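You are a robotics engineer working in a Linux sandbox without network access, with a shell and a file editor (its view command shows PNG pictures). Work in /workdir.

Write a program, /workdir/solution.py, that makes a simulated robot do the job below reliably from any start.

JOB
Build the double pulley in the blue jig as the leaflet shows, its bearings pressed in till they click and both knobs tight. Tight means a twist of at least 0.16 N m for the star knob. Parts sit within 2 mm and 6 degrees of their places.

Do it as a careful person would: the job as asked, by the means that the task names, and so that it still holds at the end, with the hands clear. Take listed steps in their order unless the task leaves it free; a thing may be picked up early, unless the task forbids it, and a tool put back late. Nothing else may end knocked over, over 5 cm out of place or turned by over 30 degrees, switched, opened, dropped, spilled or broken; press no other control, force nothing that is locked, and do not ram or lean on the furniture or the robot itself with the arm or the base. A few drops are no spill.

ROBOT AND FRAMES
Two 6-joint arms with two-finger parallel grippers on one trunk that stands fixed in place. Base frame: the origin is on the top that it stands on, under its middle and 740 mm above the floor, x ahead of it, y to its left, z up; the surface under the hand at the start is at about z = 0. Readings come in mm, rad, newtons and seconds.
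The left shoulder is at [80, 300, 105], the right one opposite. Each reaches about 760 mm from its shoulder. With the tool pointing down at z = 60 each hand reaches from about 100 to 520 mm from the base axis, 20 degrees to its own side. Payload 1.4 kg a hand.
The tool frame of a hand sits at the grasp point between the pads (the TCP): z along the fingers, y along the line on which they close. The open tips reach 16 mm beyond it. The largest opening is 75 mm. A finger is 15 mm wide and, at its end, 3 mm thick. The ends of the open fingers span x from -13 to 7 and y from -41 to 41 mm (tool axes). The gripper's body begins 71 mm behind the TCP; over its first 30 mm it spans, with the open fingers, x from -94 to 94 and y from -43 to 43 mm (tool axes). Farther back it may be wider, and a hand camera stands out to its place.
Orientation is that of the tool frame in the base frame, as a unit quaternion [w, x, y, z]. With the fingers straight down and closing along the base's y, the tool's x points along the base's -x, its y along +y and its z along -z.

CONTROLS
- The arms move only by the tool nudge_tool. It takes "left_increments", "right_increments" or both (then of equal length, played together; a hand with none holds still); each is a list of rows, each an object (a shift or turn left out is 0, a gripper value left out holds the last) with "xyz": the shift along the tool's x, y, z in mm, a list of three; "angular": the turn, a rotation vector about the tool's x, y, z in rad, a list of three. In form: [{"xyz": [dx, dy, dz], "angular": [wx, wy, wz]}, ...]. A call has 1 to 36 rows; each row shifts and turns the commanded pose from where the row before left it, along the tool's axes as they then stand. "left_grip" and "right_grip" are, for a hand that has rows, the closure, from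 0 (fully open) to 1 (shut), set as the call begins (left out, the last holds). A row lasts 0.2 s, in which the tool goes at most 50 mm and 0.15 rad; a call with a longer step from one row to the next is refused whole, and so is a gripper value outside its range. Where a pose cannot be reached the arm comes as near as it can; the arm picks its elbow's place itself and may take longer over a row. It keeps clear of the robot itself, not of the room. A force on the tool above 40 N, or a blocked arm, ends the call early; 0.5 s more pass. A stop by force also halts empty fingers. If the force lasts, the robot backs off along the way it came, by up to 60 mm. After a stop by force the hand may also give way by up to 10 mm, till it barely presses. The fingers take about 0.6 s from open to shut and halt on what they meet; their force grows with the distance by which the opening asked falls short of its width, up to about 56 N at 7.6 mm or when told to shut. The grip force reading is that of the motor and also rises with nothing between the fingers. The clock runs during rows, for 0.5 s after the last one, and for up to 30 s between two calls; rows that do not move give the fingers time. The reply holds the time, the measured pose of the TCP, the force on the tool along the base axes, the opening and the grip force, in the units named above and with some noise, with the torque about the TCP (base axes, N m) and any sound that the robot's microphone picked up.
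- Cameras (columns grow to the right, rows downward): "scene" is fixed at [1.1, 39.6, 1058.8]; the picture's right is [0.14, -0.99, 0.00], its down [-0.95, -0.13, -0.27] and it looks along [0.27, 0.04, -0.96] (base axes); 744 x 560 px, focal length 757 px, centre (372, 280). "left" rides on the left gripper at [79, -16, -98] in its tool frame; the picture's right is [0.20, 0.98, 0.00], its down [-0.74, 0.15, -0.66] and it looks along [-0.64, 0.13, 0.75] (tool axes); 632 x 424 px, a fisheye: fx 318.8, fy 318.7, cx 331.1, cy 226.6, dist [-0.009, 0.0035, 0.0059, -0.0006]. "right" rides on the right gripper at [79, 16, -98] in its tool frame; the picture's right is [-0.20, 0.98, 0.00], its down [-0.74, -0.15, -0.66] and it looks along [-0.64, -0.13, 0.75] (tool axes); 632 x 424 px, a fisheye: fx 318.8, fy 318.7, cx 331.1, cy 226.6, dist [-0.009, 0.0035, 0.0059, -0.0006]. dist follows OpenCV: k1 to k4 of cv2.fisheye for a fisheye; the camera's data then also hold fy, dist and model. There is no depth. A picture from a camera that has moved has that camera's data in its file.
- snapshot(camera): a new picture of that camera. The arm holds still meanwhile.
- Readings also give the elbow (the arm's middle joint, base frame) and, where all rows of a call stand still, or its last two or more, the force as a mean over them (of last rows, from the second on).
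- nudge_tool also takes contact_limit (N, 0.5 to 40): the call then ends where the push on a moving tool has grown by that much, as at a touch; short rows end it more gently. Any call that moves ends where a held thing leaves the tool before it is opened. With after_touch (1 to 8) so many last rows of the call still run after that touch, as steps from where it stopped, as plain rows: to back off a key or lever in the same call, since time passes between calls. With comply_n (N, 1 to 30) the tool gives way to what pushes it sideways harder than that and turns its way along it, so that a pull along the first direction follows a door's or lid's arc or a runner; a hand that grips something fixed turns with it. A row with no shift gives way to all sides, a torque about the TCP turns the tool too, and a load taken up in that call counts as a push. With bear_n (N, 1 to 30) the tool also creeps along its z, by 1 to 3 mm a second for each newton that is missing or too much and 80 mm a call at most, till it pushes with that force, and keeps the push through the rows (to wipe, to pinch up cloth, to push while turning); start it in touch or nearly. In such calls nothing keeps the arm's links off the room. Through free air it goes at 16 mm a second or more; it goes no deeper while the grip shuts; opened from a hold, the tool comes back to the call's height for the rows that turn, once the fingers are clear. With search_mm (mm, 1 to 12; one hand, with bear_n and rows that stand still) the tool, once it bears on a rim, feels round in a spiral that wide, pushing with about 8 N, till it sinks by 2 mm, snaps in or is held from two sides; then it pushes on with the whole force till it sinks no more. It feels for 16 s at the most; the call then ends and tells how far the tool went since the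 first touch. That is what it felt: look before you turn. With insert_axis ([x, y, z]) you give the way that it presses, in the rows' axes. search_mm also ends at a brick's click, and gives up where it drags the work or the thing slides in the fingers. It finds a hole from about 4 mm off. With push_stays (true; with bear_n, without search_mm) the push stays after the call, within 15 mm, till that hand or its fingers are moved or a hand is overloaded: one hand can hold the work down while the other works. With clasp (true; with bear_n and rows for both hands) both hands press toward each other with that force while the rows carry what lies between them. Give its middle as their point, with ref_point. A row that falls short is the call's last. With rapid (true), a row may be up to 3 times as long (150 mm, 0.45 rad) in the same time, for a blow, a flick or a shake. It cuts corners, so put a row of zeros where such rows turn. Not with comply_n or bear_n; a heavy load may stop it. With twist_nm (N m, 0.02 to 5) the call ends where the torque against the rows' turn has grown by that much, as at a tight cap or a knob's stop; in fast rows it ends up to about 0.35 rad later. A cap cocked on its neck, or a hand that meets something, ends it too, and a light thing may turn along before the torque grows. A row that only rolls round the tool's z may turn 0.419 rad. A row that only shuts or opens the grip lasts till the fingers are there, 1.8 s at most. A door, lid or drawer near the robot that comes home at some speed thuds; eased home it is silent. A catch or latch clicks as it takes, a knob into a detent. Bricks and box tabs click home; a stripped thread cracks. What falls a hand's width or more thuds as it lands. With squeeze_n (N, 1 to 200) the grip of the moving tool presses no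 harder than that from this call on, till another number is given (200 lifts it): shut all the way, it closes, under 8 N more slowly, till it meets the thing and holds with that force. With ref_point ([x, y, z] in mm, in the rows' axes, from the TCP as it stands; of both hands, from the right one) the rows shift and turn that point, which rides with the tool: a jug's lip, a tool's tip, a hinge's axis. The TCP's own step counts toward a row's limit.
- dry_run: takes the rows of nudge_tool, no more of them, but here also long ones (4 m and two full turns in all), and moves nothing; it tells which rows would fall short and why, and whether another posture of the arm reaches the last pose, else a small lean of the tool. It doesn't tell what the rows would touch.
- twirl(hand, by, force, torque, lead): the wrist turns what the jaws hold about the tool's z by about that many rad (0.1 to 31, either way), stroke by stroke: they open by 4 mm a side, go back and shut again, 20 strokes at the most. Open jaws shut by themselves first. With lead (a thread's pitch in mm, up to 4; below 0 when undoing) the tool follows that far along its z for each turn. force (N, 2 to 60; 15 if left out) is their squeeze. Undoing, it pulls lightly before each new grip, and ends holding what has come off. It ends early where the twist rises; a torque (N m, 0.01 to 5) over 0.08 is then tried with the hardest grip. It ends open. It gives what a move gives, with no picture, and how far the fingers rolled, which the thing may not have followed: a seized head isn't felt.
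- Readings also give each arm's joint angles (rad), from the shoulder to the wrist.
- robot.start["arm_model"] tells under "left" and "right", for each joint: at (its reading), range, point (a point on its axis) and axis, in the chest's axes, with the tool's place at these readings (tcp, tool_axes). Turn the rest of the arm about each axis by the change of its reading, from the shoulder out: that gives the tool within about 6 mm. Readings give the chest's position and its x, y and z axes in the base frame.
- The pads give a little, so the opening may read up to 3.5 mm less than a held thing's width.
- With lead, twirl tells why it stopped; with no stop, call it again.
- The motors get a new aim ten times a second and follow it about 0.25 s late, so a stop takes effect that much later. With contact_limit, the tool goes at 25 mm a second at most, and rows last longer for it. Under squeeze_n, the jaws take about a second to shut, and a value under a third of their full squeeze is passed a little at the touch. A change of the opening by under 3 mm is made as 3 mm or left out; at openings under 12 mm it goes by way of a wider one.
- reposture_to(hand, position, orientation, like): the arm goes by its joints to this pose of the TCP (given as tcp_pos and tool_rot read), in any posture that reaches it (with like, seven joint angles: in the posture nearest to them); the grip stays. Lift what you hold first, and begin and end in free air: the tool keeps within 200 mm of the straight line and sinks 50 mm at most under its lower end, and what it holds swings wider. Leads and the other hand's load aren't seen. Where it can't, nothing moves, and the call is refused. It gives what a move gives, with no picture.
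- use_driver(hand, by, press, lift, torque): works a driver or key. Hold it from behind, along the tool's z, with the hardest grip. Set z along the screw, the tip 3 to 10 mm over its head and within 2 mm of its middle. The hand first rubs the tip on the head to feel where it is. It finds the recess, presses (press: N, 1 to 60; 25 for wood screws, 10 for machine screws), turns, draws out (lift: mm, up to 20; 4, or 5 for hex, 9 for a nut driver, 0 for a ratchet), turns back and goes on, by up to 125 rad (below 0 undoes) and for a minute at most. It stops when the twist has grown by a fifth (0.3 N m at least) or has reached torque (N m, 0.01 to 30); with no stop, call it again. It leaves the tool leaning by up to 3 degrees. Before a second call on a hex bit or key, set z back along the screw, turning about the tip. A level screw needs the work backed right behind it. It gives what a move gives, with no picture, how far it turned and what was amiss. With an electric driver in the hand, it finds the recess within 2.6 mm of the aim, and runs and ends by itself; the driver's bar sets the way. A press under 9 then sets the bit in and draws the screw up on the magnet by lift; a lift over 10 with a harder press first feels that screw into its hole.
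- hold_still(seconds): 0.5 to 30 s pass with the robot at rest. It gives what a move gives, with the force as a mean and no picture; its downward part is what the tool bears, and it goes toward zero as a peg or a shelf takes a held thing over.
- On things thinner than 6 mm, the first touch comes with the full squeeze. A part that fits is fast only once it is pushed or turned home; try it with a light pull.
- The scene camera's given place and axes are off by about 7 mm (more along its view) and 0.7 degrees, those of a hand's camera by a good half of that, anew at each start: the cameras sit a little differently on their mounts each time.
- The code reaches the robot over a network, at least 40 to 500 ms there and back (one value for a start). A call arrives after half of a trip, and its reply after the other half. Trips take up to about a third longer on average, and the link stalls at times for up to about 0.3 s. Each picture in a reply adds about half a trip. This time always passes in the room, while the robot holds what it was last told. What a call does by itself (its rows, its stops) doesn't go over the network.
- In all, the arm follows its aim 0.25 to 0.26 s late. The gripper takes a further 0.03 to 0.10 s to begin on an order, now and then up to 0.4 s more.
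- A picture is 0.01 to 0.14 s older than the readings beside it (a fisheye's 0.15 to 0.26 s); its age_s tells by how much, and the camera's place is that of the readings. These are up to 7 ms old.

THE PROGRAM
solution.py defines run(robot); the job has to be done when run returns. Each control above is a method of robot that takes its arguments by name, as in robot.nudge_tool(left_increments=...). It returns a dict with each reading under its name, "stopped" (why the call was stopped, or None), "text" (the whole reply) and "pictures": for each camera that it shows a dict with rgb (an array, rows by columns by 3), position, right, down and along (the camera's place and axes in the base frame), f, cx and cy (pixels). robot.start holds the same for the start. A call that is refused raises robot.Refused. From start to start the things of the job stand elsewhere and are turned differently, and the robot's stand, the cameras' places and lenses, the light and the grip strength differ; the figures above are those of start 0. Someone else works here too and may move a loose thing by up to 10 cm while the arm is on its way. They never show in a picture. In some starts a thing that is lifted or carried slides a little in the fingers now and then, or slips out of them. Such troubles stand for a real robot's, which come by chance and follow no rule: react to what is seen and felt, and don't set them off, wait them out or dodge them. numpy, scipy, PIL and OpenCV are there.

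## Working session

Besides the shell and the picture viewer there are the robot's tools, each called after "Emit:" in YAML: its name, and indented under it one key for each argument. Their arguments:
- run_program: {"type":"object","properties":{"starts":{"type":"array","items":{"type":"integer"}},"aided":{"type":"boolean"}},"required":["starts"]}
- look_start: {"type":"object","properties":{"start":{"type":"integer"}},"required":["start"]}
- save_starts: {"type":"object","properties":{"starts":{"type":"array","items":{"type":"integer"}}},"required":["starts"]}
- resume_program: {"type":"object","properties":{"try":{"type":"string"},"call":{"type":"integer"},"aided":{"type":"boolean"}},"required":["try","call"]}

Start 0 reads:
t: 0.0
left_tcp_pos: [397.8, 297.6, 131.8]
left_tool_rot: [-0.001, -0.001, 1.0, -0.001]
left_wrist_force: [-0.5, -0.3, 0.0]
left_ft_torque: [0.01, -0.01, 0.03]
left_gripper_width: 74.9
left_gripper_force: 0.0
left_joint angles: [0.005, 0.436, 0.0, 1.265, 1.442, 1.567, 0.007]
left_elbow: [190.7, 299.0, 344.0]
right_tcp_pos: [397.5, -298.0, 131.0]
right_tool_rot: [0.0, 0.001, 1.0, 0.001]
right_wrist_force: [-1.0, -0.2, 0.2]
right_ft_torque: [-0.01, 0.02, -0.02]
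right_gripper_width: 74.9
right_gripper_force: 0.0
right_joint angles: [0.003, 0.433, 0.0, 1.272, 1.436, 1.569, 0.007]
right_elbow: [191.1, -299.0, 344.9]
chest position: [0.1, -0.1, 105.2]
chest axes: [[1.0, 0.0, 0.0], [0.0, 1.0, 0.0], [0.0, 0.0, 1.0]]
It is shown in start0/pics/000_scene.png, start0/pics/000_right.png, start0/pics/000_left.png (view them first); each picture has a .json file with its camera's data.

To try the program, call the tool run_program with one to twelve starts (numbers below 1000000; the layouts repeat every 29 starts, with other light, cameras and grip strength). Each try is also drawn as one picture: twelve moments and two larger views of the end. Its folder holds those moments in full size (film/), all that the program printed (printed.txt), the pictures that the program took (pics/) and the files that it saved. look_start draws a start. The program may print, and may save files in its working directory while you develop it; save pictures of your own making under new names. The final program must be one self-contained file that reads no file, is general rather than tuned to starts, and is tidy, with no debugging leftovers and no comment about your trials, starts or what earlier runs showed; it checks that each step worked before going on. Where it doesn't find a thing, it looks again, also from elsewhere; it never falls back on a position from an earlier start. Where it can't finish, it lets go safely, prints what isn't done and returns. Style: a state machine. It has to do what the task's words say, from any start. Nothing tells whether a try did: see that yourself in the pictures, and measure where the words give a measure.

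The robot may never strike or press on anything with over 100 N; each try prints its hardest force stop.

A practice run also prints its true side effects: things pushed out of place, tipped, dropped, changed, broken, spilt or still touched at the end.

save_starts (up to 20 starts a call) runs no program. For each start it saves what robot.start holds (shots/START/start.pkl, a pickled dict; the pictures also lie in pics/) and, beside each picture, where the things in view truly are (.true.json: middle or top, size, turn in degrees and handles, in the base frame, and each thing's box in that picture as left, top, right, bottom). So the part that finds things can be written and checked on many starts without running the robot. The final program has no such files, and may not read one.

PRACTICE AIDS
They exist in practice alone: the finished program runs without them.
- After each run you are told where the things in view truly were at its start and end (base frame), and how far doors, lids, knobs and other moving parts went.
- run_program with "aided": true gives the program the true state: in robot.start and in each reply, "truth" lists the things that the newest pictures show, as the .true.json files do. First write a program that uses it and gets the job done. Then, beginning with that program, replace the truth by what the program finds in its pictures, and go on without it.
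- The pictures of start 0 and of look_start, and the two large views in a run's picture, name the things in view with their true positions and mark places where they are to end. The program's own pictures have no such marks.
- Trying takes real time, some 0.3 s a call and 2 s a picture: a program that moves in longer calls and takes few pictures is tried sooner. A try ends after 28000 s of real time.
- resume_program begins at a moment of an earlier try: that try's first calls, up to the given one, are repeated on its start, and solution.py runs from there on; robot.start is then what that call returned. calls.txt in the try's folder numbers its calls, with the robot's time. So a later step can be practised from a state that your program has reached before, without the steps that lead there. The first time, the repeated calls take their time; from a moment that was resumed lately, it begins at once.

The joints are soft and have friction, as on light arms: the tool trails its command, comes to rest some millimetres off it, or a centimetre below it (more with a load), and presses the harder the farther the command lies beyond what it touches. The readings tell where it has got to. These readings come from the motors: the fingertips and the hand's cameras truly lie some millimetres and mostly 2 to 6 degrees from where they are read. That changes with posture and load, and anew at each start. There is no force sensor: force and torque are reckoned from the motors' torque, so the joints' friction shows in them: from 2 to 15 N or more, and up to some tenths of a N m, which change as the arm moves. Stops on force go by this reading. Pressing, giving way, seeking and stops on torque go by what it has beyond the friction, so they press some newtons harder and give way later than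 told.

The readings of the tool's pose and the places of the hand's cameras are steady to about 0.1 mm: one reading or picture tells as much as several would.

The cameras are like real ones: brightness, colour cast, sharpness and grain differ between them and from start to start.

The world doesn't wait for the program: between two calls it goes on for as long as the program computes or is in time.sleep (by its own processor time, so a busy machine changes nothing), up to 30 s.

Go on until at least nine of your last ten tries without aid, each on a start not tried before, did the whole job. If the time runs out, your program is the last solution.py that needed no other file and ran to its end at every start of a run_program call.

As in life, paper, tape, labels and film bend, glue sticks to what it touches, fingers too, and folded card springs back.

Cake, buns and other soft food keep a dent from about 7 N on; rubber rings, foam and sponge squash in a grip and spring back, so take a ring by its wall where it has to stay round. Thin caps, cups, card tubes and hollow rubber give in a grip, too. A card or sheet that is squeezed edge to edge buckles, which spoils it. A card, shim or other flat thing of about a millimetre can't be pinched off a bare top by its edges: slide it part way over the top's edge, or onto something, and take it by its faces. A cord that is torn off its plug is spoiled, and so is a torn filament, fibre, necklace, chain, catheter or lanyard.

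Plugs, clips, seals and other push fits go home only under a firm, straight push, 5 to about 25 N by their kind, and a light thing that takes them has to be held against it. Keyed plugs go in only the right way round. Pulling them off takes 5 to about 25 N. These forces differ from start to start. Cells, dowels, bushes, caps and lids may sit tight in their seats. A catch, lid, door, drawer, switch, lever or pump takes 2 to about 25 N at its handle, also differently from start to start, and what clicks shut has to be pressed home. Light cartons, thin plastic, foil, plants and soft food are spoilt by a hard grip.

```bash
cd /workdir; ls -laR . | head -50; cat start0/pics/*.json; nproc; free -g; python3 -V; pip list 2>/dev/null
```

```text
.:
total 16
drwxr-xr-x  4 agent agent 4096 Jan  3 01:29 .
drwxr-xr-x 22 root  root  4096 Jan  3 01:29 ..
drwxr-xr-x  2 agent agent 4096 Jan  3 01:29 pics
drwxr-xr-x  3 agent agent 4096 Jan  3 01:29 start0

./pics:
total 8
drwxr-xr-x 2 agent agent 4096 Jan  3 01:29 .
drwxr-xr-x 4 agent agent 4096 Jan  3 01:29 ..

./start0:
total 12
drwxr-xr-x 3 agent agent 4096 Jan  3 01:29 .
drwxr-xr-x 4 agent agent 4096 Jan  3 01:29 ..
drwxr-xr-x 2 agent agent 4096 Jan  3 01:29 pics

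./start0/pics:
total 1320
drwxr-xr-x 2 agent agent   4096 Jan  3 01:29 .
drwxr-xr-x 3 agent agent   4096 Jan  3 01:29 ..
-rw-r--r-- 1 agent agent    272 Jan  1  1970 000_left.json
-rw-r--r-- 1 agent agent 365192 Jan  1  1970 000_left.png
-rw-r--r-- 1 agent agent    270 Jan  1  1970 000_right.json
-rw-r--r-- 1 agent agent 377608 Jan  1  1970 000_right.png
-rw-r--r-- 1 agent agent    192 Jan  1  1970 000_scene.json
-rw-r--r-- 1 agent agent 580284 Jan  1  1970 000_scene.png
{"position": [320.0, 281.2, 230.5], "right": [-0.2052, 0.9787, -0.0034], "down": [0.7398, 0.1573, 0.6542], "along": [0.6408, 0.1317, -0.7564], "f": 318.8, "cx": 331.1, "cy": 226.6, "fy": 318.7, "dist": [-0.009, 0.0035, 0.0059, -0.0006], "model": "fisheye", "age_s": 0.227}{"position": [319.0, -281.9, 228.9], "right": [0.2045, 0.9789, 0.0], "down": [0.7391, -0.1545, 0.6556], "along": [0.6418, -0.1342, -0.7551], "f": 318.8, "cx": 331.1, "cy": 226.6, "fy": 318.7, "dist": [-0.009, 0.0035, 0.0059, -0.0006], "model": "fisheye", "age_s": 0.223}{"position": [1.1, 39.6, 1058.8], "right": [0.1396, -0.9902, 0.0], "down": [-0.9533, -0.1344, -0.2706], "along": [0.268, 0.0378, -0.9627], "f": 757.4, "cx": 372.0, "cy": 280.0, "age_s": 0.083}2
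               total        used        free      shared  buff/cache   available
Mem:               3           0           3           0           0           3
Swap:              0           0           0
Python 3.13.15
```

View /workdir/start0/pics/000_scene.png

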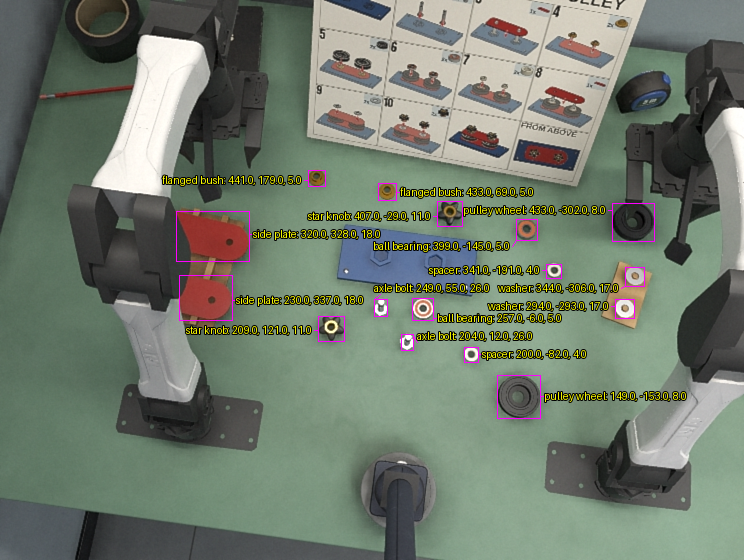

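View /workdir/start0/pics/000_right.png

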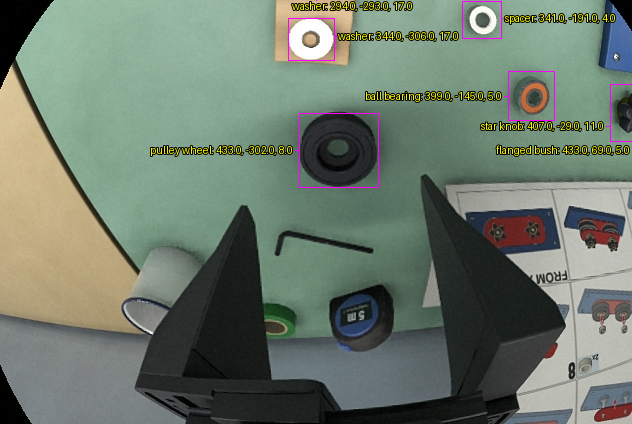

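View /workdir/start0/pics/000_left.png

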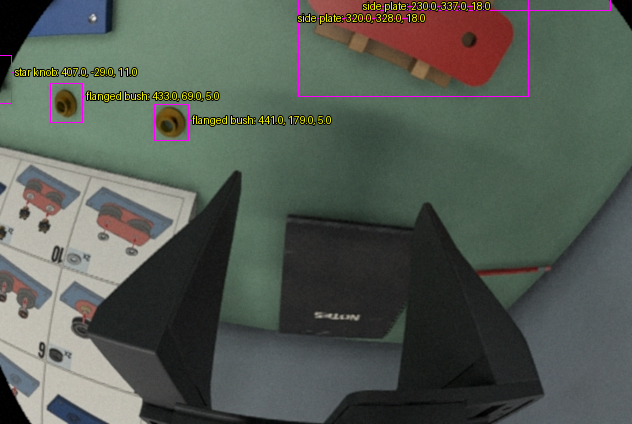

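Emit:
save_starts:
  starts: [0,1,2,3,4,5,6,7,8,9,10,11,12,13,14,15,16,17,18,19]

```text
shots/0: start.pkl, pics/000_scene.true.json, pics/000_right.true.json, pics/000_left.true.json
shots/1: start.pkl, pics/000_scene.true.json, pics/000_right.true.json, pics/000_left.true.json
shots/2: start.pkl, pics/000_scene.true.json, pics/000_right.true.json, pics/000_left.true.json
shots/3: start.pkl, pics/000_scene.true.json, pics/000_right.true.json, pics/000_left.true.json
shots/4: start.pkl, pics/000_scene.true.json, pics/000_right.true.json, pics/000_left.true.json
shots/5: start.pkl, pics/000_scene.true.json, pics/000_right.true.json, pics/000_left.true.json
shots/6: start.pkl, pics/000_scene.true.json, pics/000_right.true.json, pics/000_left.true.json
shots/7: start.pkl, pics/000_scene.true.json, pics/000_right.true.json, pics/000_left.true.json
shots/8: start.pkl, pics/000_scene.true.json, pics/000_right.true.json, pics/000_left.true.json
shots/9: start.pkl, pics/000_scene.true.json, pics/000_right.true.json, pics/000_left.true.json
shots/10: start.pkl, pics/000_scene.true.json, pics/000_right.true.json, pics/000_left.true.json
shots/11: start.pkl, pics/000_scene.true.json, pics/000_right.true.json, pics/000_left.true.json
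shots/12: start.pkl, pics/000_scene.true.json, pics/000_right.true.json, pics/000_left.true.json
shots/13: start.pkl, pics/000_scene.true.json, pics/000_right.true.json, pics/000_left.true.json
shots/14: start.pkl, pics/000_scene.true.json, pics/000_right.true.json, pics/000_left.true.json
shots/15: start.pkl, pics/000_scene.true.json, pics/000_right.true.json, pics/000_left.true.json
shots/16: start.pkl, pics/000_scene.true.json, pics/000_right.true.json, pics/000_left.true.json
shots/17: start.pkl, pics/000_scene.true.json, pics/000_right.true.json, pics/000_left.true.json
shots/18: start.pkl, pics/000_scene.true.json, pics/000_right.true.json, pics/000_left.true.json
shots/19: start.pkl, pics/000_scene.true.json, pics/000_right.true.json, pics/000_left.true.json
```

```bash
cd /workdir; ls -R shots | head -30; python3 -c "
import numpy, scipy, cv2, PIL; print(numpy.__version__, scipy.__version__, cv2.__version__, PIL.__version__)"; python3 -c "import matplotlib" ; python3 -c "import mujoco"; which gcc g++ cc
```

```text
shots:
0
1
10
11
12
13
14
15
16
17
18
19
2
3
4
5
6
7
8
9

shots/0:
pics
start.pkl

shots/0/pics:
000_left.json
000_left.png
000_left.true.json
2.3.5 1.16.1 4.12.0 12.3.0Traceback (most recent call last):
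  File "<string>", line 1, in <module>
    import matplotlib
ModuleNotFoundError: No module named 'matplotlib'
which: no gcc in (/usr/local/sbin:/usr/local/bin:/usr/sbin:/usr/bin:/sbin:/bin)
which: no g++ in (/usr/local/sbin:/usr/local/bin:/usr/sbin:/usr/bin:/sbin:/bin)
which: no cc in (/usr/local/sbin:/usr/local/bin:/usr/sbin:/usr/bin:/sbin:/bin)
```

Emit:
save_starts:
  starts: [20,21,22,23,24,25,26,27,28,29,30,31,32,33,34,35,36,37,38,39]

```text
shots/20: start.pkl, pics/000_scene.true.json, pics/000_right.true.json, pics/000_left.true.json
shots/21: start.pkl, pics/000_scene.true.json, pics/000_right.true.json, pics/000_left.true.json
shots/22: start.pkl, pics/000_scene.true.json, pics/000_right.true.json, pics/000_left.true.json
shots/23: start.pkl, pics/000_scene.true.json, pics/000_right.true.json, pics/000_left.true.json
shots/24: start.pkl, pics/000_scene.true.json, pics/000_right.true.json, pics/000_left.true.json
shots/25: start.pkl, pics/000_scene.true.json, pics/000_right.true.json, pics/000_left.true.json
shots/26: start.pkl, pics/000_scene.true.json, pics/000_right.true.json, pics/000_left.true.json
shots/27: start.pkl, pics/000_scene.true.json, pics/000_right.true.json, pics/000_left.true.json
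shots/28: start.pkl, pics/000_scene.true.json, pics/000_right.true.json, pics/000_left.true.json
shots/29: start.pkl, pics/000_scene.true.json, pics/000_right.true.json, pics/000_left.true.json
shots/30: start.pkl, pics/000_scene.true.json, pics/000_right.true.json, pics/000_left.true.json
shots/31: start.pkl, pics/000_scene.true.json, pics/000_right.true.json, pics/000_left.true.json
shots/32: start.pkl, pics/000_scene.true.json, pics/000_right.true.json, pics/000_left.true.json
shots/33: start.pkl, pics/000_scene.true.json, pics/000_right.true.json, pics/000_left.true.json
shots/34: start.pkl, pics/000_scene.true.json, pics/000_right.true.json, pics/000_left.true.json
shots/35: start.pkl, pics/000_scene.true.json, pics/000_right.true.json, pics/000_left.true.json
shots/36: start.pkl, pics/000_scene.true.json, pics/000_right.true.json, pics/000_left.true.json
shots/37: start.pkl, pics/000_scene.true.json, pics/000_right.true.json, pics/000_left.true.json
shots/38: start.pkl, pics/000_scene.true.json, pics/000_right.true.json, pics/000_left.true.json
shots/39: start.pkl, pics/000_scene.true.json, pics/000_right.true.json, pics/000_left.true.json
```

```bash
cd /workdir; cat shots/0/pics/000_scene.true.json; echo; python3 -c "
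import pickle
s=pickle.load(open('shots/0/start.pkl','rb'))
for k,v in s.items():
    if k=='pictures':
        for c,p in v.items(): print(c,{a:(b if a!='rgb' else b.shape) for a,b in p.items()})
    else: print(k,repr(v))
"
```

```text
{"time_s": 0.0, "things": [{"name": "side plate", "centre": [230.0, 337.0, 18.0], "size": [134.0, 56.0, 3.0], "yaw": -96.0, "tilt": 0, "foot_top_z": [16.0, 19.0], "box": [179, 275, 232, 320]}, {"name": "side plate", "centre": [320.0, 328.0, 18.0], "size": [134.0, 56.0, 3.0], "yaw": -96.0, "tilt": 0, "foot_top_z": [16.0, 19.0], "box": [176, 211, 249, 261]}, {"name": "axle bolt", "centre": [249.0, 55.0, 26.0], "size": [17.0, 20.0, 51.0], "yaw": -92.0, "tilt": 0, "foot_top_z": [0.0, 51.0], "box": [374, 299, 387, 316]}, {"name": "flanged bush", "centre": [433.0, 69.0, 5.0], "size": [26.0, 26.0, 9.0], "yaw": 40.0, "tilt": 0, "foot_top_z": [0.0, 9.0], "box": [378, 183, 396, 200]}, {"name": "pulley wheel", "centre": [149.0, -153.0, 8.0], "size": [58.0, 58.0, 16.0], "yaw": 150.0, "tilt": 0, "foot_top_z": [0.0, 16.0], "box": [497, 375, 540, 418]}, {"name": "spacer", "centre": [341.0, -191.0, 4.0], "size": [20.0, 20.0, 8.0], "yaw": 0.0, "tilt": 0, "foot_top_z": [0.0, 8.0], "box": [546, 264, 561, 278]}, {"name": "washer", "centre": [294.0, -293.0, 17.0], "size": [27.0, 27.0, 2.0], "yaw": -104.0, "tilt": 0, "foot_top_z": [16.0, 19.0], "box": [615, 299, 634, 318]}, {"name": "axle bolt", "centre": [204.0, 12.0, 26.0], "size": [17.0, 20.0, 51.0], "yaw": 99.0, "tilt": 0, "foot_top_z": [0.0, 51.0], "box": [401, 334, 413, 350]}, {"name": "flanged bush", "centre": [441.0, 179.0, 5.0], "size": [26.0, 26.0, 9.0], "yaw": 34.0, "tilt": 0, "foot_top_z": [0.0, 9.0], "box": [308, 170, 325, 186]}, {"name": "pulley wheel", "centre": [433.0, -302.0, 8.0], "size": [58.0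, 58.0, 16.0], "yaw": 25.0, "tilt": 0, "foot_top_z": [0.0, 16.0], "box": [612, 203, 654, 241]}, {"name": "spacer", "centre": [200.0, -82.0, 4.0], "size": [20.0, 20.0, 8.0], "yaw": 4.0, "tilt": 0, "foot_top_z": [0.0, 8.0], "box": [464, 347, 478, 362]}, {"name": "washer", "centre": [344.0, -306.0, 17.0], "size": [27.0, 27.0, 2.0], "yaw": -104.0, "tilt": 0, "foot_top_z": [16.0, 19.0], "box": [625, 267, 644, 286]}, {"name": "ball bearing", "centre": [257.0, -6.0, 5.0], "size": [29.0, 29.0, 10.0], "yaw": -35.0, "tilt": 0, "foot_top_z": [0.0, 10.0], "box": [412, 298, 433, 320]}, {"name": "star knob", "centre": [209.0, 121.0, 11.0], "size": [35.0, 37.0, 21.0], "yaw": -172.0, "tilt": 0, "foot_top_z": [0.0, 21.0], "box": [318, 316, 344, 341]}, {"name": "ball bearing", "centre": [399.0, -145.0, 5.0], "size": [29.0, 29.0, 10.0], "yaw": 36.0, "tilt": 0, "foot_top_z": [0.0, 10.0], "box": [516, 219, 537, 240]}, {"name": "star knob", "centre": [407.0, -29.0, 11.0], "size": [35.0, 37.0, 21.0], "yaw": -101.0, "tilt": 0, "foot_top_z": [0.0, 21.0], "box": [437, 201, 462, 226]}]}
stopped None
text 't: 0.0\nleft_tcp_pos: [397.8, 297.6, 131.8]\nleft_tool_rot: [-0.001, -0.001, 1.0, -0.001]\nleft_wrist_force: [-0.5, -0.3, 0.0]\nleft_ft_torque: [0.01, -0.01, 0.03]\nleft_gripper_width: 74.9\nleft_gripper_force: 0.0\nleft_joint angles: [0.005, 0.436, 0.0, 1.265, 1.442, 1.567, 0.007]\nleft_elbow: [190.7, 299.0, 344.0]\nright_tcp_pos: [397.5, -298.0, 131.0]\nright_tool_rot: [0.0, 0.001, 1.0, 0.001]\nright_wrist_force: [-1.0, -0.2, 0.2]\nright_ft_torque: [-0.01, 0.02, -0.02]\nright_gripper_width: 74.9\nright_gripper_force: 0.0\nright_joint angles: [0.003, 0.433, 0.0, 1.272, 1.436, 1.569, 0.007]\nright_elbow: [191.1, -299.0, 344.9]\nchest position: [0.1, -0.1, 105.2]\nchest axes: [[1.0, 0.0, 0.0], [0.0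, 1.0, 0.0], [0.0, 0.0, 1.0]]'
t 0.0
left_tcp_pos [397.8, 297.6, 131.8]
left_tool_rot [-0.001, -0.001, 1.0, -0.001]
left_wrist_force [-0.5, -0.3, 0.0]
left_ft_torque [0.01, -0.01, 0.03]
left_gripper_width 74.9
left_gripper_force 0.0
left_joint angles [0.005, 0.436, 0.0, 1.265, 1.442, 1.567, 0.007]
left_elbow [190.7, 299.0, 344.0]
right_tcp_pos [397.5, -298.0, 131.0]
right_tool_rot [0.0, 0.001, 1.0, 0.001]
right_wrist_force [-1.0, -0.2, 0.2]
right_ft_torque [-0.01, 0.02, -0.02]
right_gripper_width 74.9
right_gripper_force 0.0
right_joint angles [0.003, 0.433, 0.0, 1.272, 1.436, 1.569, 0.007]
right_elbow [191.1, -299.0, 344.9]
chest position [0.1, -0.1, 105.2]
chest axes [[1.0, 0.0, 0.0], [0.0, 1.0, 0.0], [0.0, 0.0, 1.0]]
scene {'position': array([   1.1,   39.6, 1058.8]), 'right': array([ 0.1396, -0.9902,  0.    ]), 'down': array([-0.9533, -0.1344, -0.2706]), 'along': array([ 0.268 ,  0.0378, -0.9627]), 'f': 757.4, 'cx': 372.0, 'cy': 280.0, 'age_s': 0.083, 'rgb': (560, 744, 3)}
right {'position': array([ 319. , -281.9,  228.9]), 'right': array([0.2045, 0.9789, 0.    ]), 'down': array([ 0.7391, -0.1545,  0.6556]), 'along': array([ 0.6418, -0.1342, -0.7551]), 'f': 318.8, 'cx': 331.1, 'cy': 226.6, 'fy': 318.7, 'dist': array([-0.009 ,  0.0035,  0.0059, -0.0006]), 'model': 'fisheye', 'age_s': 0.223, 'rgb': (424, 632, 3)}
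left {'position': array([320. , 281.2, 230.5]), 'right': array([-0.2052,  0.9787, -0.0034]), 'down': array([0.7398, 0.1573, 0.6542]), 'along': array([ 0.6408,  0.1317, -0.7564]), 'f': 318.8, 'cx': 331.1, 'cy': 226.6, 'fy': 318.7, 'dist': array([-0.009 ,  0.0035,  0.0059, -0.0006]), 'model': 'fisheye', 'age_s': 0.227, 'rgb': (424, 632, 3)}
arm_model {'left': {'at': [0.00489, 0.43581, 0.0, 1.26519, 1.44199, 1.56818, 0.00646], 'range': [[-2.58309, 3.01942], [-1.53589, 2.05949], [0.0, 0.0], [0.03491, 3.05433], [-1.53589, 1.53589], [0.03491, 3.10669], [-2.05949, 2.05949]], 'point': [[60.0, 300.0, -40.9], [80.0, 299.9, 0.0], [80.0, 299.9, 0.0], [191.4, 299.3, 239.4], [442.2, 298.1, 267.0], [481.6, 297.9, 193.0], [442.0, 298.0, 157.7]], 'axis': [[0.0, 0.0, -1.0], [0.0049, 1.0, 0.0], [0.0, 0.0, 0.0], [0.0049, 1.0, 0.0], [0.0049, 1.0, 0.0], [1.0, -0.0049, -0.0014], [0.0014, 0.0026, 1.0]], 'slides': [False, False, False, False, False, False, False], 'tcp': [397.8, 297.6, 26.8], 'tool_axes': [[-1.0, -0.0015, 0.0014], [-0.0015, 1.0, -0.0026], [-0.0014, -0.0026, -1.0]]}, 'right': {'at': [0.00401, 0.43267, 0.0, 1.27287, 1.43641, 1.56957, 0.00663], 'range': [[-2.58309, 3.01942], [-1.53589, 2.05949], [0.0, 0.0], [0.03491, 3.05433], [-1.53589, 1.53589], [0.03491, 3.10669], [-2.05949, 2.05949]], 'point': [[60.0, -300.0, -40.9], [80.0, -299.9, 0.0], [80.0, -299.9, 0.0], [190.7, -299.4, 239.7], [441.5, -298.4, 266.3], [481.0, -298.3, 192.3], [441.5, -298.4, 157.0]], 'axis': [[0.0, 0.0, 1.0], [-0.0041, 1.0, 0.0], [0.0, 0.0, 0.0], [-0.0041, 1.0, 0.0], [-0.0041, 1.0, 0.0], [-1.0, -0.0041, 0.0003], [-0.0003, 0.0012, -1.0]], 'slides': [False, False, False, False, False, False, False], 'tcp': [397.4, -298.1, 26.0], 'tool_axes': [[-1.0, 0.0026, 0.0003], [0.0026, 1.0, 0.0012], [-0.0003, 0.0012, -1.0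]]}}
```

```bash
cd /workdir; mkdir -p tmp; cat > tmp/m.py <<'E'
import pickle, numpy as np, cv2
ims=[]
for i in range(30):
    s=pickle.load(open(f'shots/{i}/start.pkl','rb'))
    im=s['pictures']['scene']['rgb'][:,:,::-1].copy()
    cv2.putText(im,str(i),(10,30),0,1,(0,255,255),2)
    ims.append(im)
for k in range(5):
    a=ims[k*6:k*6+6]
    H=max(x.shape[0] for x in a);W=max(x.shape[1] for x in a)
    a=[cv2.copyMakeBorder(x,0,H-x.shape[0],0,W-x.shape[1],0) for x in a]
    cv2.imwrite(f'tmp/sc{k}.png',np.vstack([np.hstack(a[:3]),np.hstack(a[3:])]))
print([x.shape for x in ims])
E
python3 tmp/m.py
```

```text
[(560, 744, 3), (560, 744, 3), (560, 744, 3), (560, 744, 3), (560, 744, 3), (560, 744, 3), (560, 744, 3), (560, 744, 3), (560, 744, 3), (560, 744, 3), (560, 744, 3), (560, 744, 3), (560, 744, 3), (560, 744, 3), (560, 744, 3), (560, 744, 3), (560, 744, 3), (560, 744, 3), (560, 744, 3), (560, 744, 3), (560, 744, 3), (560, 744, 3), (560, 744, 3), (560, 744, 3), (560, 744, 3), (560, 744, 3), (560, 744, 3), (560, 744, 3), (560, 744, 3), (560, 744, 3)]
```

View /workdir/tmp/sc0.png

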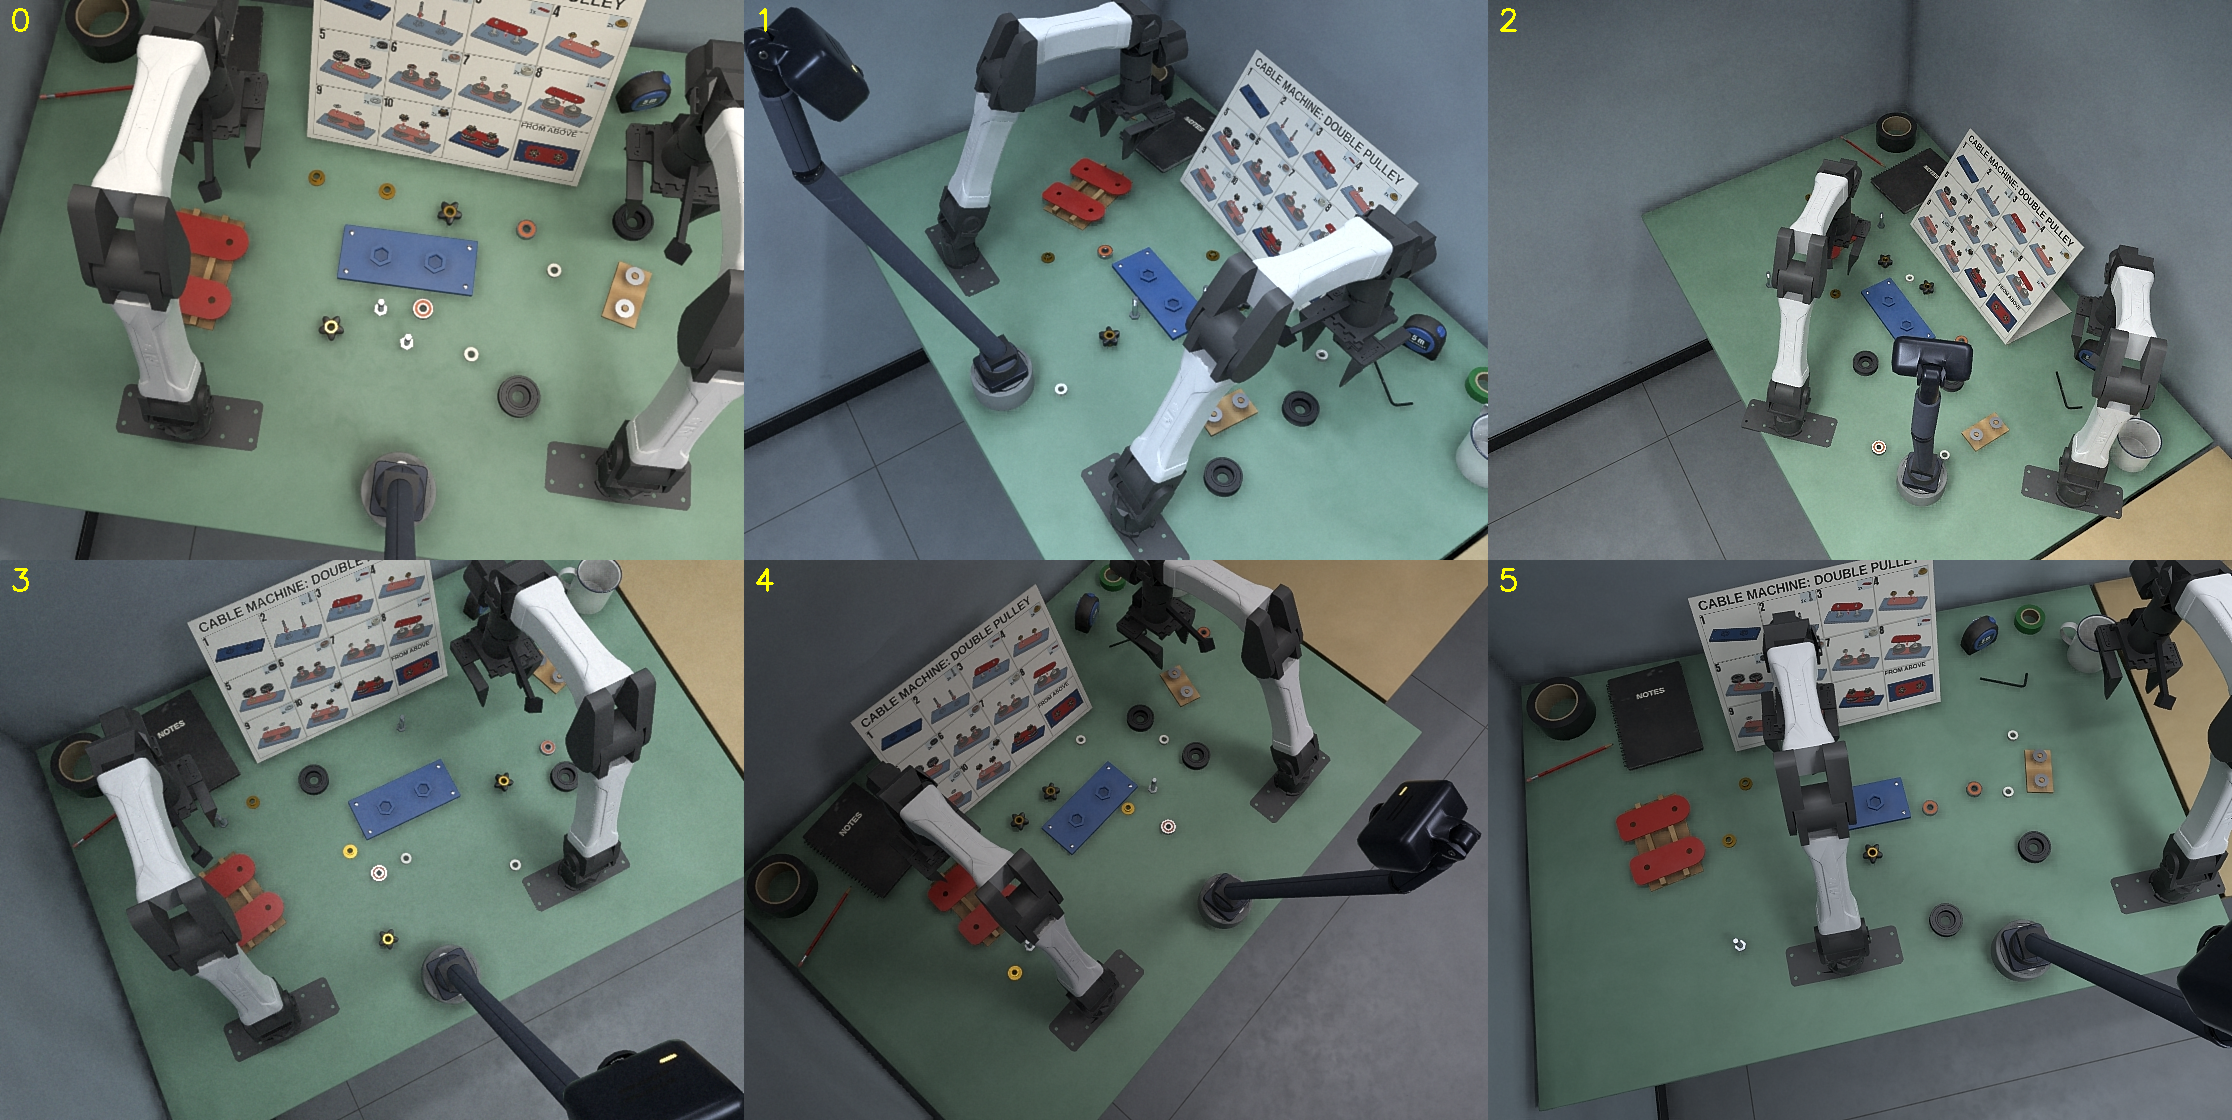

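```bash
cd /workdir; cat > tmp/t.py <<'E'
import pickle, numpy as np, json, collections
D=collections.defaultdict(list)
for i in range(40):
    s=pickle.load(open(f'shots/{i}/start.pkl','rb'))
    seen={}
    for c in ('scene','left','right'):
        for t in json.load(open(f'shots/{i}/pics/000_{c}.true.json'))['things']:
            seen[(t['name'],tuple(t['centre']))]=t
    print(i,len(seen),'cam',s['scene']['position'],s['scene']['f'],s['left']['f'],s['left_tcp_pos'],s['right_tcp_pos'])
    for (n,c),t in seen.items(): D[n].append((i,c,t['size'],t['yaw'],t['foot_top_z'],t['tilt']))
for n,v in D.items():
    c=np.array([x[1] for x in v])
    print(n,len(v),c.min(0),c.max(0),collections.Counter(tuple(x[2]) for x in v),collections.Counter(tuple(x[4]) for x in v),set(x[5] for x in v))
for n in ('side plate','washer'):
    print(n,[(x[0],x[1][:2],x[3]) for x in D[n] if x[0]<29])
E
python3 tmp/t.py
```

```text
Traceback (most recent call last):
  File "/workdir/tmp/t.py", line 9, in <module>
    print(i,len(seen),'cam',s['scene']['position'],s['scene']['f'],s['left']['f'],s['left_tcp_pos'],s['right_tcp_pos'])
                            ~^^^^^^^^^
KeyError: 'scene'
```

View /workdir/tmp/sc1.png

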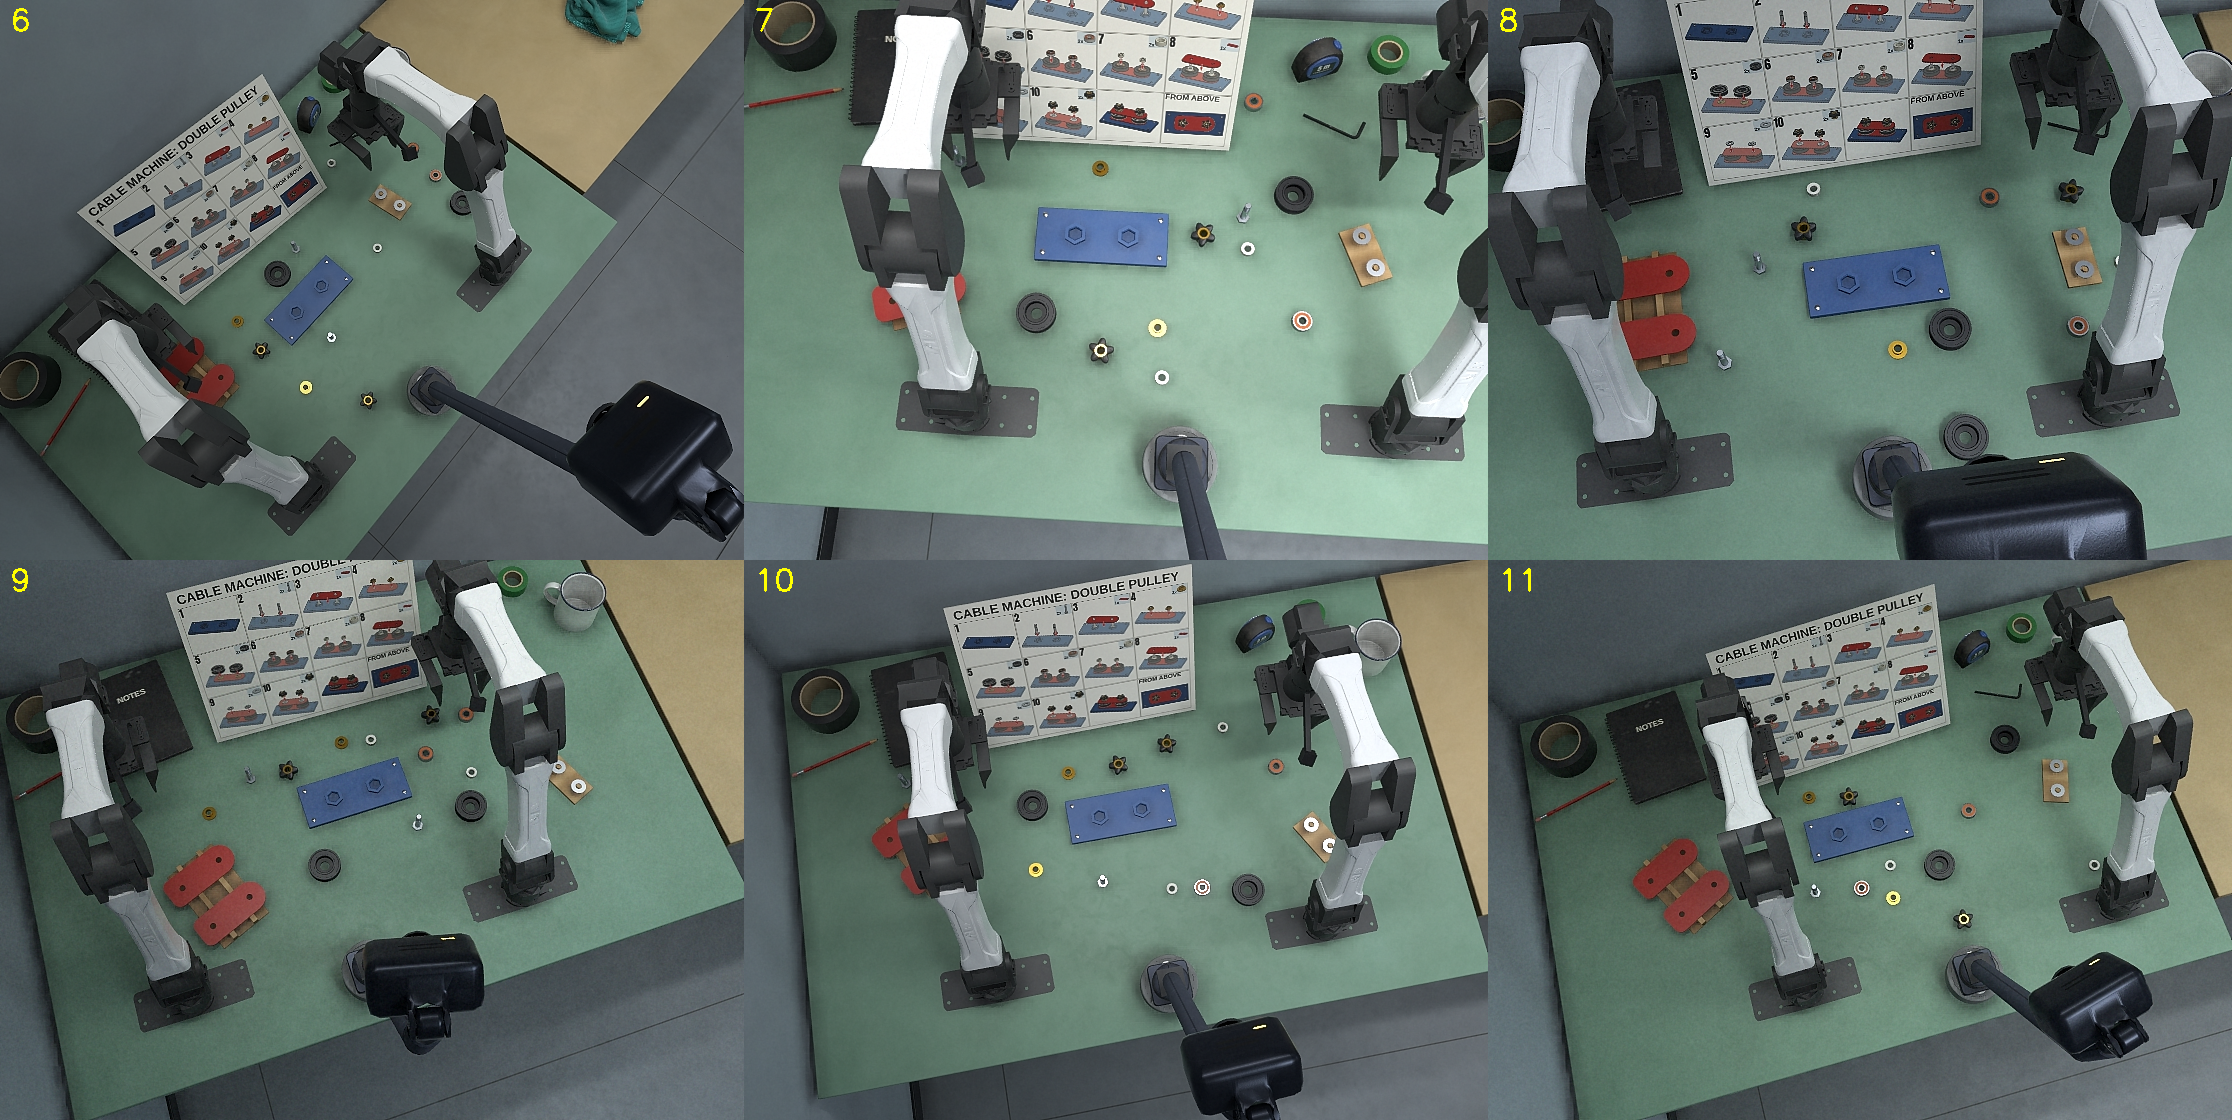

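```bash
cd /workdir; sed -i "s/s\['scene'\]/s['pictures']['scene']/g; s/s\['left'\]/s['pictures']['left']/g" tmp/t.py; python3 tmp/t.py
```

```text
0 16 cam [   1.1   39.6 1058.8] 757.4 318.8 [397.8, 297.6, 131.8] [397.5, -298.0, 131.0]
1 16 cam [-212.5 -672.9 1083.6] 769.3 318.8 [398.8, 297.4, 131.2] [398.3, -298.1, 130.8]
2 16 cam [-629.6  -35.8 1502.1] 769.3 318.8 [398.7, 298.0, 131.2] [306.1, -298.3, 130.7]
3 16 cam [  32.9  130.2 1083.6] 594.3 318.8 [398.8, 297.8, 131.8] [398.6, -298.0, 131.0]
4 16 cam [ -41.8  418.  1371.4] 718.7 318.8 [399.1, 297.4, 120.8] [399.2, -298.0, 130.4]
5 16 cam [-119.   310.8 1106. ] 633.8 318.8 [399.7, 298.5, 116.6] [396.9, -297.6, 131.1]
6 16 cam [  55.2  109.8 1063.9] 487.5 318.8 [399.8, 298.0, 114.0] [399.5, -298.2, 130.2]
7 16 cam [-25.1  79.4 997.8] 692.2 318.8 [397.9, 297.5, 132.8] [397.9, -297.9, 130.7]
8 16 cam [-139.2   72.2 1026.2] 769.3 318.8 [398.3, 297.9, 134.5] [399.1, -298.1, 130.8]
9 16 cam [-203.7   63.3 1321.4] 769.3 318.8 [398.8, 297.5, 126.3] [398.6, -298.2, 130.9]
10 16 cam [ -63.7  113.9 1387.6] 769.3 318.8 [399.8, 297.9, 109.4] [397.5, -297.7, 129.2]
11 16 cam [-136.8  237.5 1410.5] 769.3 318.8 [398.3, 297.8, 131.7] [398.8, -298.1, 130.9]
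12 16 cam [ -70.   182.3 1095.8] 671.5 318.8 [398.9, 297.9, 128.3] [400.0, -297.8, 130.5]
13 16 cam [  -4.1  153.5 1092. ] 704.7 318.8 [397.5, 297.8, 131.1] [397.8, -297.7, 130.6]
14 16 cam [  66.3   18.2 1088.4] 693.7 318.8 [398.1, 297.8, 131.2] [398.2, -298.0, 130.7]
15 16 cam [-113.   -30.3 1419.7] 761.0 318.8 [397.5, 297.9, 131.6] [397.8, -298.1, 130.7]
16 16 cam [-150.5  144.8 1063.1] 615.3 318.8 [398.4, 297.4, 134.4] [399.0, -297.3, 131.0]
17 16 cam [-396.2 -717.   950.4] 769.3 318.8 [399.2, 297.9, 110.4] [399.0, -297.3, 129.9]
18 16 cam [  29.4   60.4 1108. ] 705.8 318.8 [399.4, 298.1, 113.1] [398.3, -298.0, 130.8]
19 16 cam [-31.2  48.6 993.1] 727.1 318.8 [396.9, 297.8, 131.8] [398.4, -298.1, 130.7]
20 16 cam [-101.7  102.7 1032.3] 744.0 318.8 [396.8, 297.8, 133.7] [397.1, -297.5, 131.7]
21 16 cam [-192.7 -418.8  883.5] 652.6 318.8 [398.3, 297.5, 131.5] [398.5, -297.6, 130.7]
22 16 cam [-107.4   -7.7 1406.2] 769.3 318.8 [397.2, 297.8, 137.7] [397.2, -297.7, 130.0]
23 16 cam [-195.2 -504.8  719.9] 689.8 318.8 [398.0, 297.9, 132.9] [399.3, -297.8, 130.1]
24 16 cam [-219.5  -25.2 1391.5] 769.3 318.8 [399.3, 297.9, 118.2] [399.2, -298.4, 130.9]
25 16 cam [-146.1  162.3 1015.5] 653.4 318.8 [399.4, 297.2, 114.7] [397.1, -298.3, 129.8]
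26 16 cam [-187.4 -100.4 1370.5] 769.3 318.8 [399.1, 297.9, 116.0] [397.3, -298.0, 131.1]
27 16 cam [-247.2  104.3 1367.8] 769.3 318.8 [397.5, 297.4, 131.6] [398.7, -298.5, 130.3]
28 16 cam [-153.5  130.8 1402.9] 769.3 318.8 [398.5, 297.6, 131.2] [398.5, -297.8, 130.5]
29 16 cam [  52.3   74.4 1072.6] 726.6 318.8 [397.8, 297.7, 131.4] [397.5, -298.1, 130.7]
30 16 cam [  40.3  -74.6 1025.6] 693.8 318.8 [398.9, 297.3, 131.7] [398.1, -297.9, 131.0]
31 16 cam [-395.    59.4  665.4] 614.0 318.8 [398.7, 298.0, 131.4] [306.7, -298.2, 130.5]
32 16 cam [   1.8  190.3 1061.1] 582.2 318.8 [398.5, 297.7, 131.1] [398.5, -298.2, 130.9]
33 16 cam [  37.1   -8.3 1114.8] 684.4 318.8 [399.3, 297.5, 120.9] [399.3, -297.8, 130.7]
34 16 cam [-143.1  282.9 1467.2] 769.3 318.8 [399.3, 298.5, 116.4] [397.3, -298.0, 130.9]
35 16 cam [  53.9   85.4 1067. ] 500.3 318.8 [399.9, 298.1, 114.1] [399.3, -298.0, 130.5]
36 16 cam [-218.2   86.9 1297.4] 769.3 318.8 [398.3, 297.4, 132.6] [397.8, -298.2, 130.6]
37 16 cam [-150.    62.1 1022.6] 769.3 318.8 [398.3, 298.0, 134.4] [399.0, -298.2, 130.9]
38 16 cam [-178.9  411.4  779.4] 660.7 318.8 [398.8, 297.6, 126.2] [398.6, -298.1, 130.8]
39 16 cam [ -55.8  344.1 1358.1] 769.3 318.8 [399.5, 297.8, 109.3] [397.7, -298.0, 129.3]
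side plate 80 [177. 163.  18.] [626. 594.  18.] Counter({(134.0, 56.0, 3.0): 80}) Counter({(16.0, 19.0): 80}) {0}
axle bolt 77 [  83. -165.   26.] [654. 474.  26.] Counter({(17.0, 20.0, 51.0): 77}) Counter({(0.0, 51.0): 77}) {0}
flanged bush 80 [ 126. -290.    5.] [702. 512.   5.] Counter({(26.0, 26.0, 9.0): 80}) Counter({(0.0, 9.0): 80}) {0}
pulley wheel 80 [  37. -448.    8.] [472. 214.   8.] Counter({(58.0, 58.0, 16.0): 80}) Counter({(0.0, 16.0): 80}) {0}
spacer 80 [  69. -444.    4.] [518. 166.   4.] Counter({(20.0, 20.0, 8.0): 80}) Counter({(0.0, 8.0): 80}) {0}
washer 79 [ 126. -551.   17.] [469. -91.  17.] Counter({(27.0, 27.0, 2.0): 79}) Counter({(16.0, 19.0): 79}) {0}
ball bearing 80 [  50. -453.    5.] [571. 202.   5.] Counter({(29.0, 29.0, 10.0): 80}) Counter({(0.0, 10.0): 80}) {0}
star knob 80 [  85. -423.   11.] [534. 321.  11.] Counter({(35.0, 37.0, 21.0): 80}) Counter({(0.0, 21.0): 80}) {0}
enamel mug 2 [ 568. -305.   40.] [ 568. -305.   40.] Counter({(118.0, 86.0, 80.0): 2}) Counter({(0.0, 80.0): 2}) {0}
plate rest 1 [387. 264.   8.] [387. 264.   8.] Counter({(100.0, 170.0, 16.0): 1}) Counter({(0.0, 16.0): 1}) {0}
hex key 1 [ 548. -235.    3.] [ 548. -235.    3.] Counter({(95.0, 36.0, 5.0): 1}) Counter({(0.0, 5.0): 1}) {0}
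side plate [(0, (230.0, 337.0), -96.0), (0, (320.0, 328.0), -96.0), (1, (306.0, 296.0), -68.0), (1, (390.0, 330.0), -68.0), (2, (550.0, 380.0), -123.0), (2, (626.0, 331.0), -123.0), (3, (240.0, 281.0), -78.0), (3, (328.0, 299.0), -78.0), (4, (317.0, 315.0), -94.0), (4, (407.0, 309.0), -94.0), (5, (295.0, 577.0), -79.0), (5, (383.0, 594.0), -79.0), (6, (347.0, 312.0), -88.0), (6, (437.0, 315.0), -88.0), (7, (221.0, 386.0), -72.0), (7, (306.0, 414.0), -72.0), (8, (236.0, 299.0), -88.0), (8, (326.0, 302.0), -88.0), (9, (177.0, 199.0), -68.0), (9, (260.0, 234.0), -68.0), (10, (294.0, 376.0), -60.0), (10, (372.0, 421.0), -60.0), (11, (271.0, 452.0), -60.0), (11, (349.0, 496.0), -60.0), (12, (232.0, 416.0), -65.0), (12, (313.0, 454.0), -65.0), (13, (300.0, 393.0), -75.0), (13, (387.0, 417.0), -75.0), (14, (196.0, 333.0), -75.0), (14, (283.0, 356.0), -75.0), (15, (333.0, 506.0), -96.0), (15, (423.0, 495.0), -96.0), (16, (331.0, 452.0), -85.0), (16, (420.0, 460.0), -85.0), (17, (339.0, 464.0), -76.0), (17, (426.0, 486.0), -76.0), (18, (249.0, 271.0), -95.0), (18, (339.0, 263.0), -95.0), (19, (342.0, 258.0), -82.0), (19, (431.0, 271.0), -82.0), (20, (308.0, 320.0), -94.0), (20, (397.0, 314.0), -94.0), (21, (192.0, 410.0), -111.0), (21, (276.0, 377.0), -111.0), (22, (338.0, 398.0), -118.0), (22, (418.0, 356.0), -118.0), (23, (299.0, 465.0), -82.0), (23, (388.0, 478.0), -82.0), (24, (321.0, 504.0), -98.0), (24, (410.0, 491.0), -98.0), (25, (243.0, 347.0), -99.0), (25, (331.0, 333.0), -99.0), (26, (189.0, 457.0), -70.0), (26, (273.0, 488.0), -70.0), (27, (293.0, 213.0), -123.0), (27, (368.0, 163.0), -123.0), (28, (231.0, 404.0), -103.0), (28, (319.0, 384.0), -103.0)]
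washer [(0, (294.0, -293.0), -104.0), (0, (344.0, -306.0), -104.0), (1, (253.0, -235.0), -93.0), (1, (305.0, -238.0), -93.0), (2, (126.0, -91.0), -133.0), (2, (164.0, -127.0), -133.0), (3, (419.0, -466.0), -72.0), (3, (469.0, -450.0), -72.0), (4, (351.0, -307.0), -109.0), (4, (400.0, -324.0), -109.0), (5, (303.0, -133.0), -104.0), (5, (353.0, -146.0), -104.0), (6, (322.0, -274.0), -83.0), (6, (373.0, -267.0), -83.0), (7, (297.0, -283.0), -70.0), (7, (346.0, -265.0), -70.0), (8, (247.0, -320.0), -89.0), (8, (299.0, -320.0), -89.0), (9, (204.0, -470.0), -67.0), (9, (252.0, -450.0), -67.0), (10, (194.0, -345.0), -62.0), (10, (240.0, -321.0), -62.0), (11, (297.0, -270.0), -108.0), (11, (347.0, -286.0), -108.0), (12, (370.0, -304.0), -123.0), (12, (414.0, -332.0), -123.0), (13, (195.0, -368.0), -86.0), (13, (247.0, -364.0), -86.0), (14, (213.0, -380.0), -67.0), (14, (261.0, -360.0), -67.0), (15, (298.0, -232.0), -63.0), (15, (344.0, -208.0), -63.0), (16, (392.0, -250.0), -121.0), (16, (436.0, -277.0), -121.0), (17, (356.0, -195.0), -99.0), (17, (407.0, -203.0), -99.0), (18, (347.0, -236.0), -110.0), (18, (395.0, -254.0), -110.0), (19, (228.0, -427.0), -84.0), (20, (368.0, -293.0), -62.0), (20, (414.0, -269.0), -62.0), (21, (190.0, -237.0), -125.0), (21, (232.0, -266.0), -125.0), (22, (217.0, -199.0), -77.0), (22, (268.0, -187.0), -77.0), (23, (232.0, -267.0), -67.0), (23, (280.0, -247.0), -67.0), (24, (326.0, -278.0), -82.0), (24, (378.0, -270.0), -82.0), (25, (262.0, -387.0), -97.0), (25, (313.0, -393.0), -97.0), (26, (350.0, -212.0), -56.0), (26, (393.0, -183.0), -56.0), (27, (192.0, -522.0), -124.0), (27, (235.0, -551.0), -124.0), (28, (232.0, -351.0), -89.0), (28, (284.0, -350.0), -89.0)]
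```

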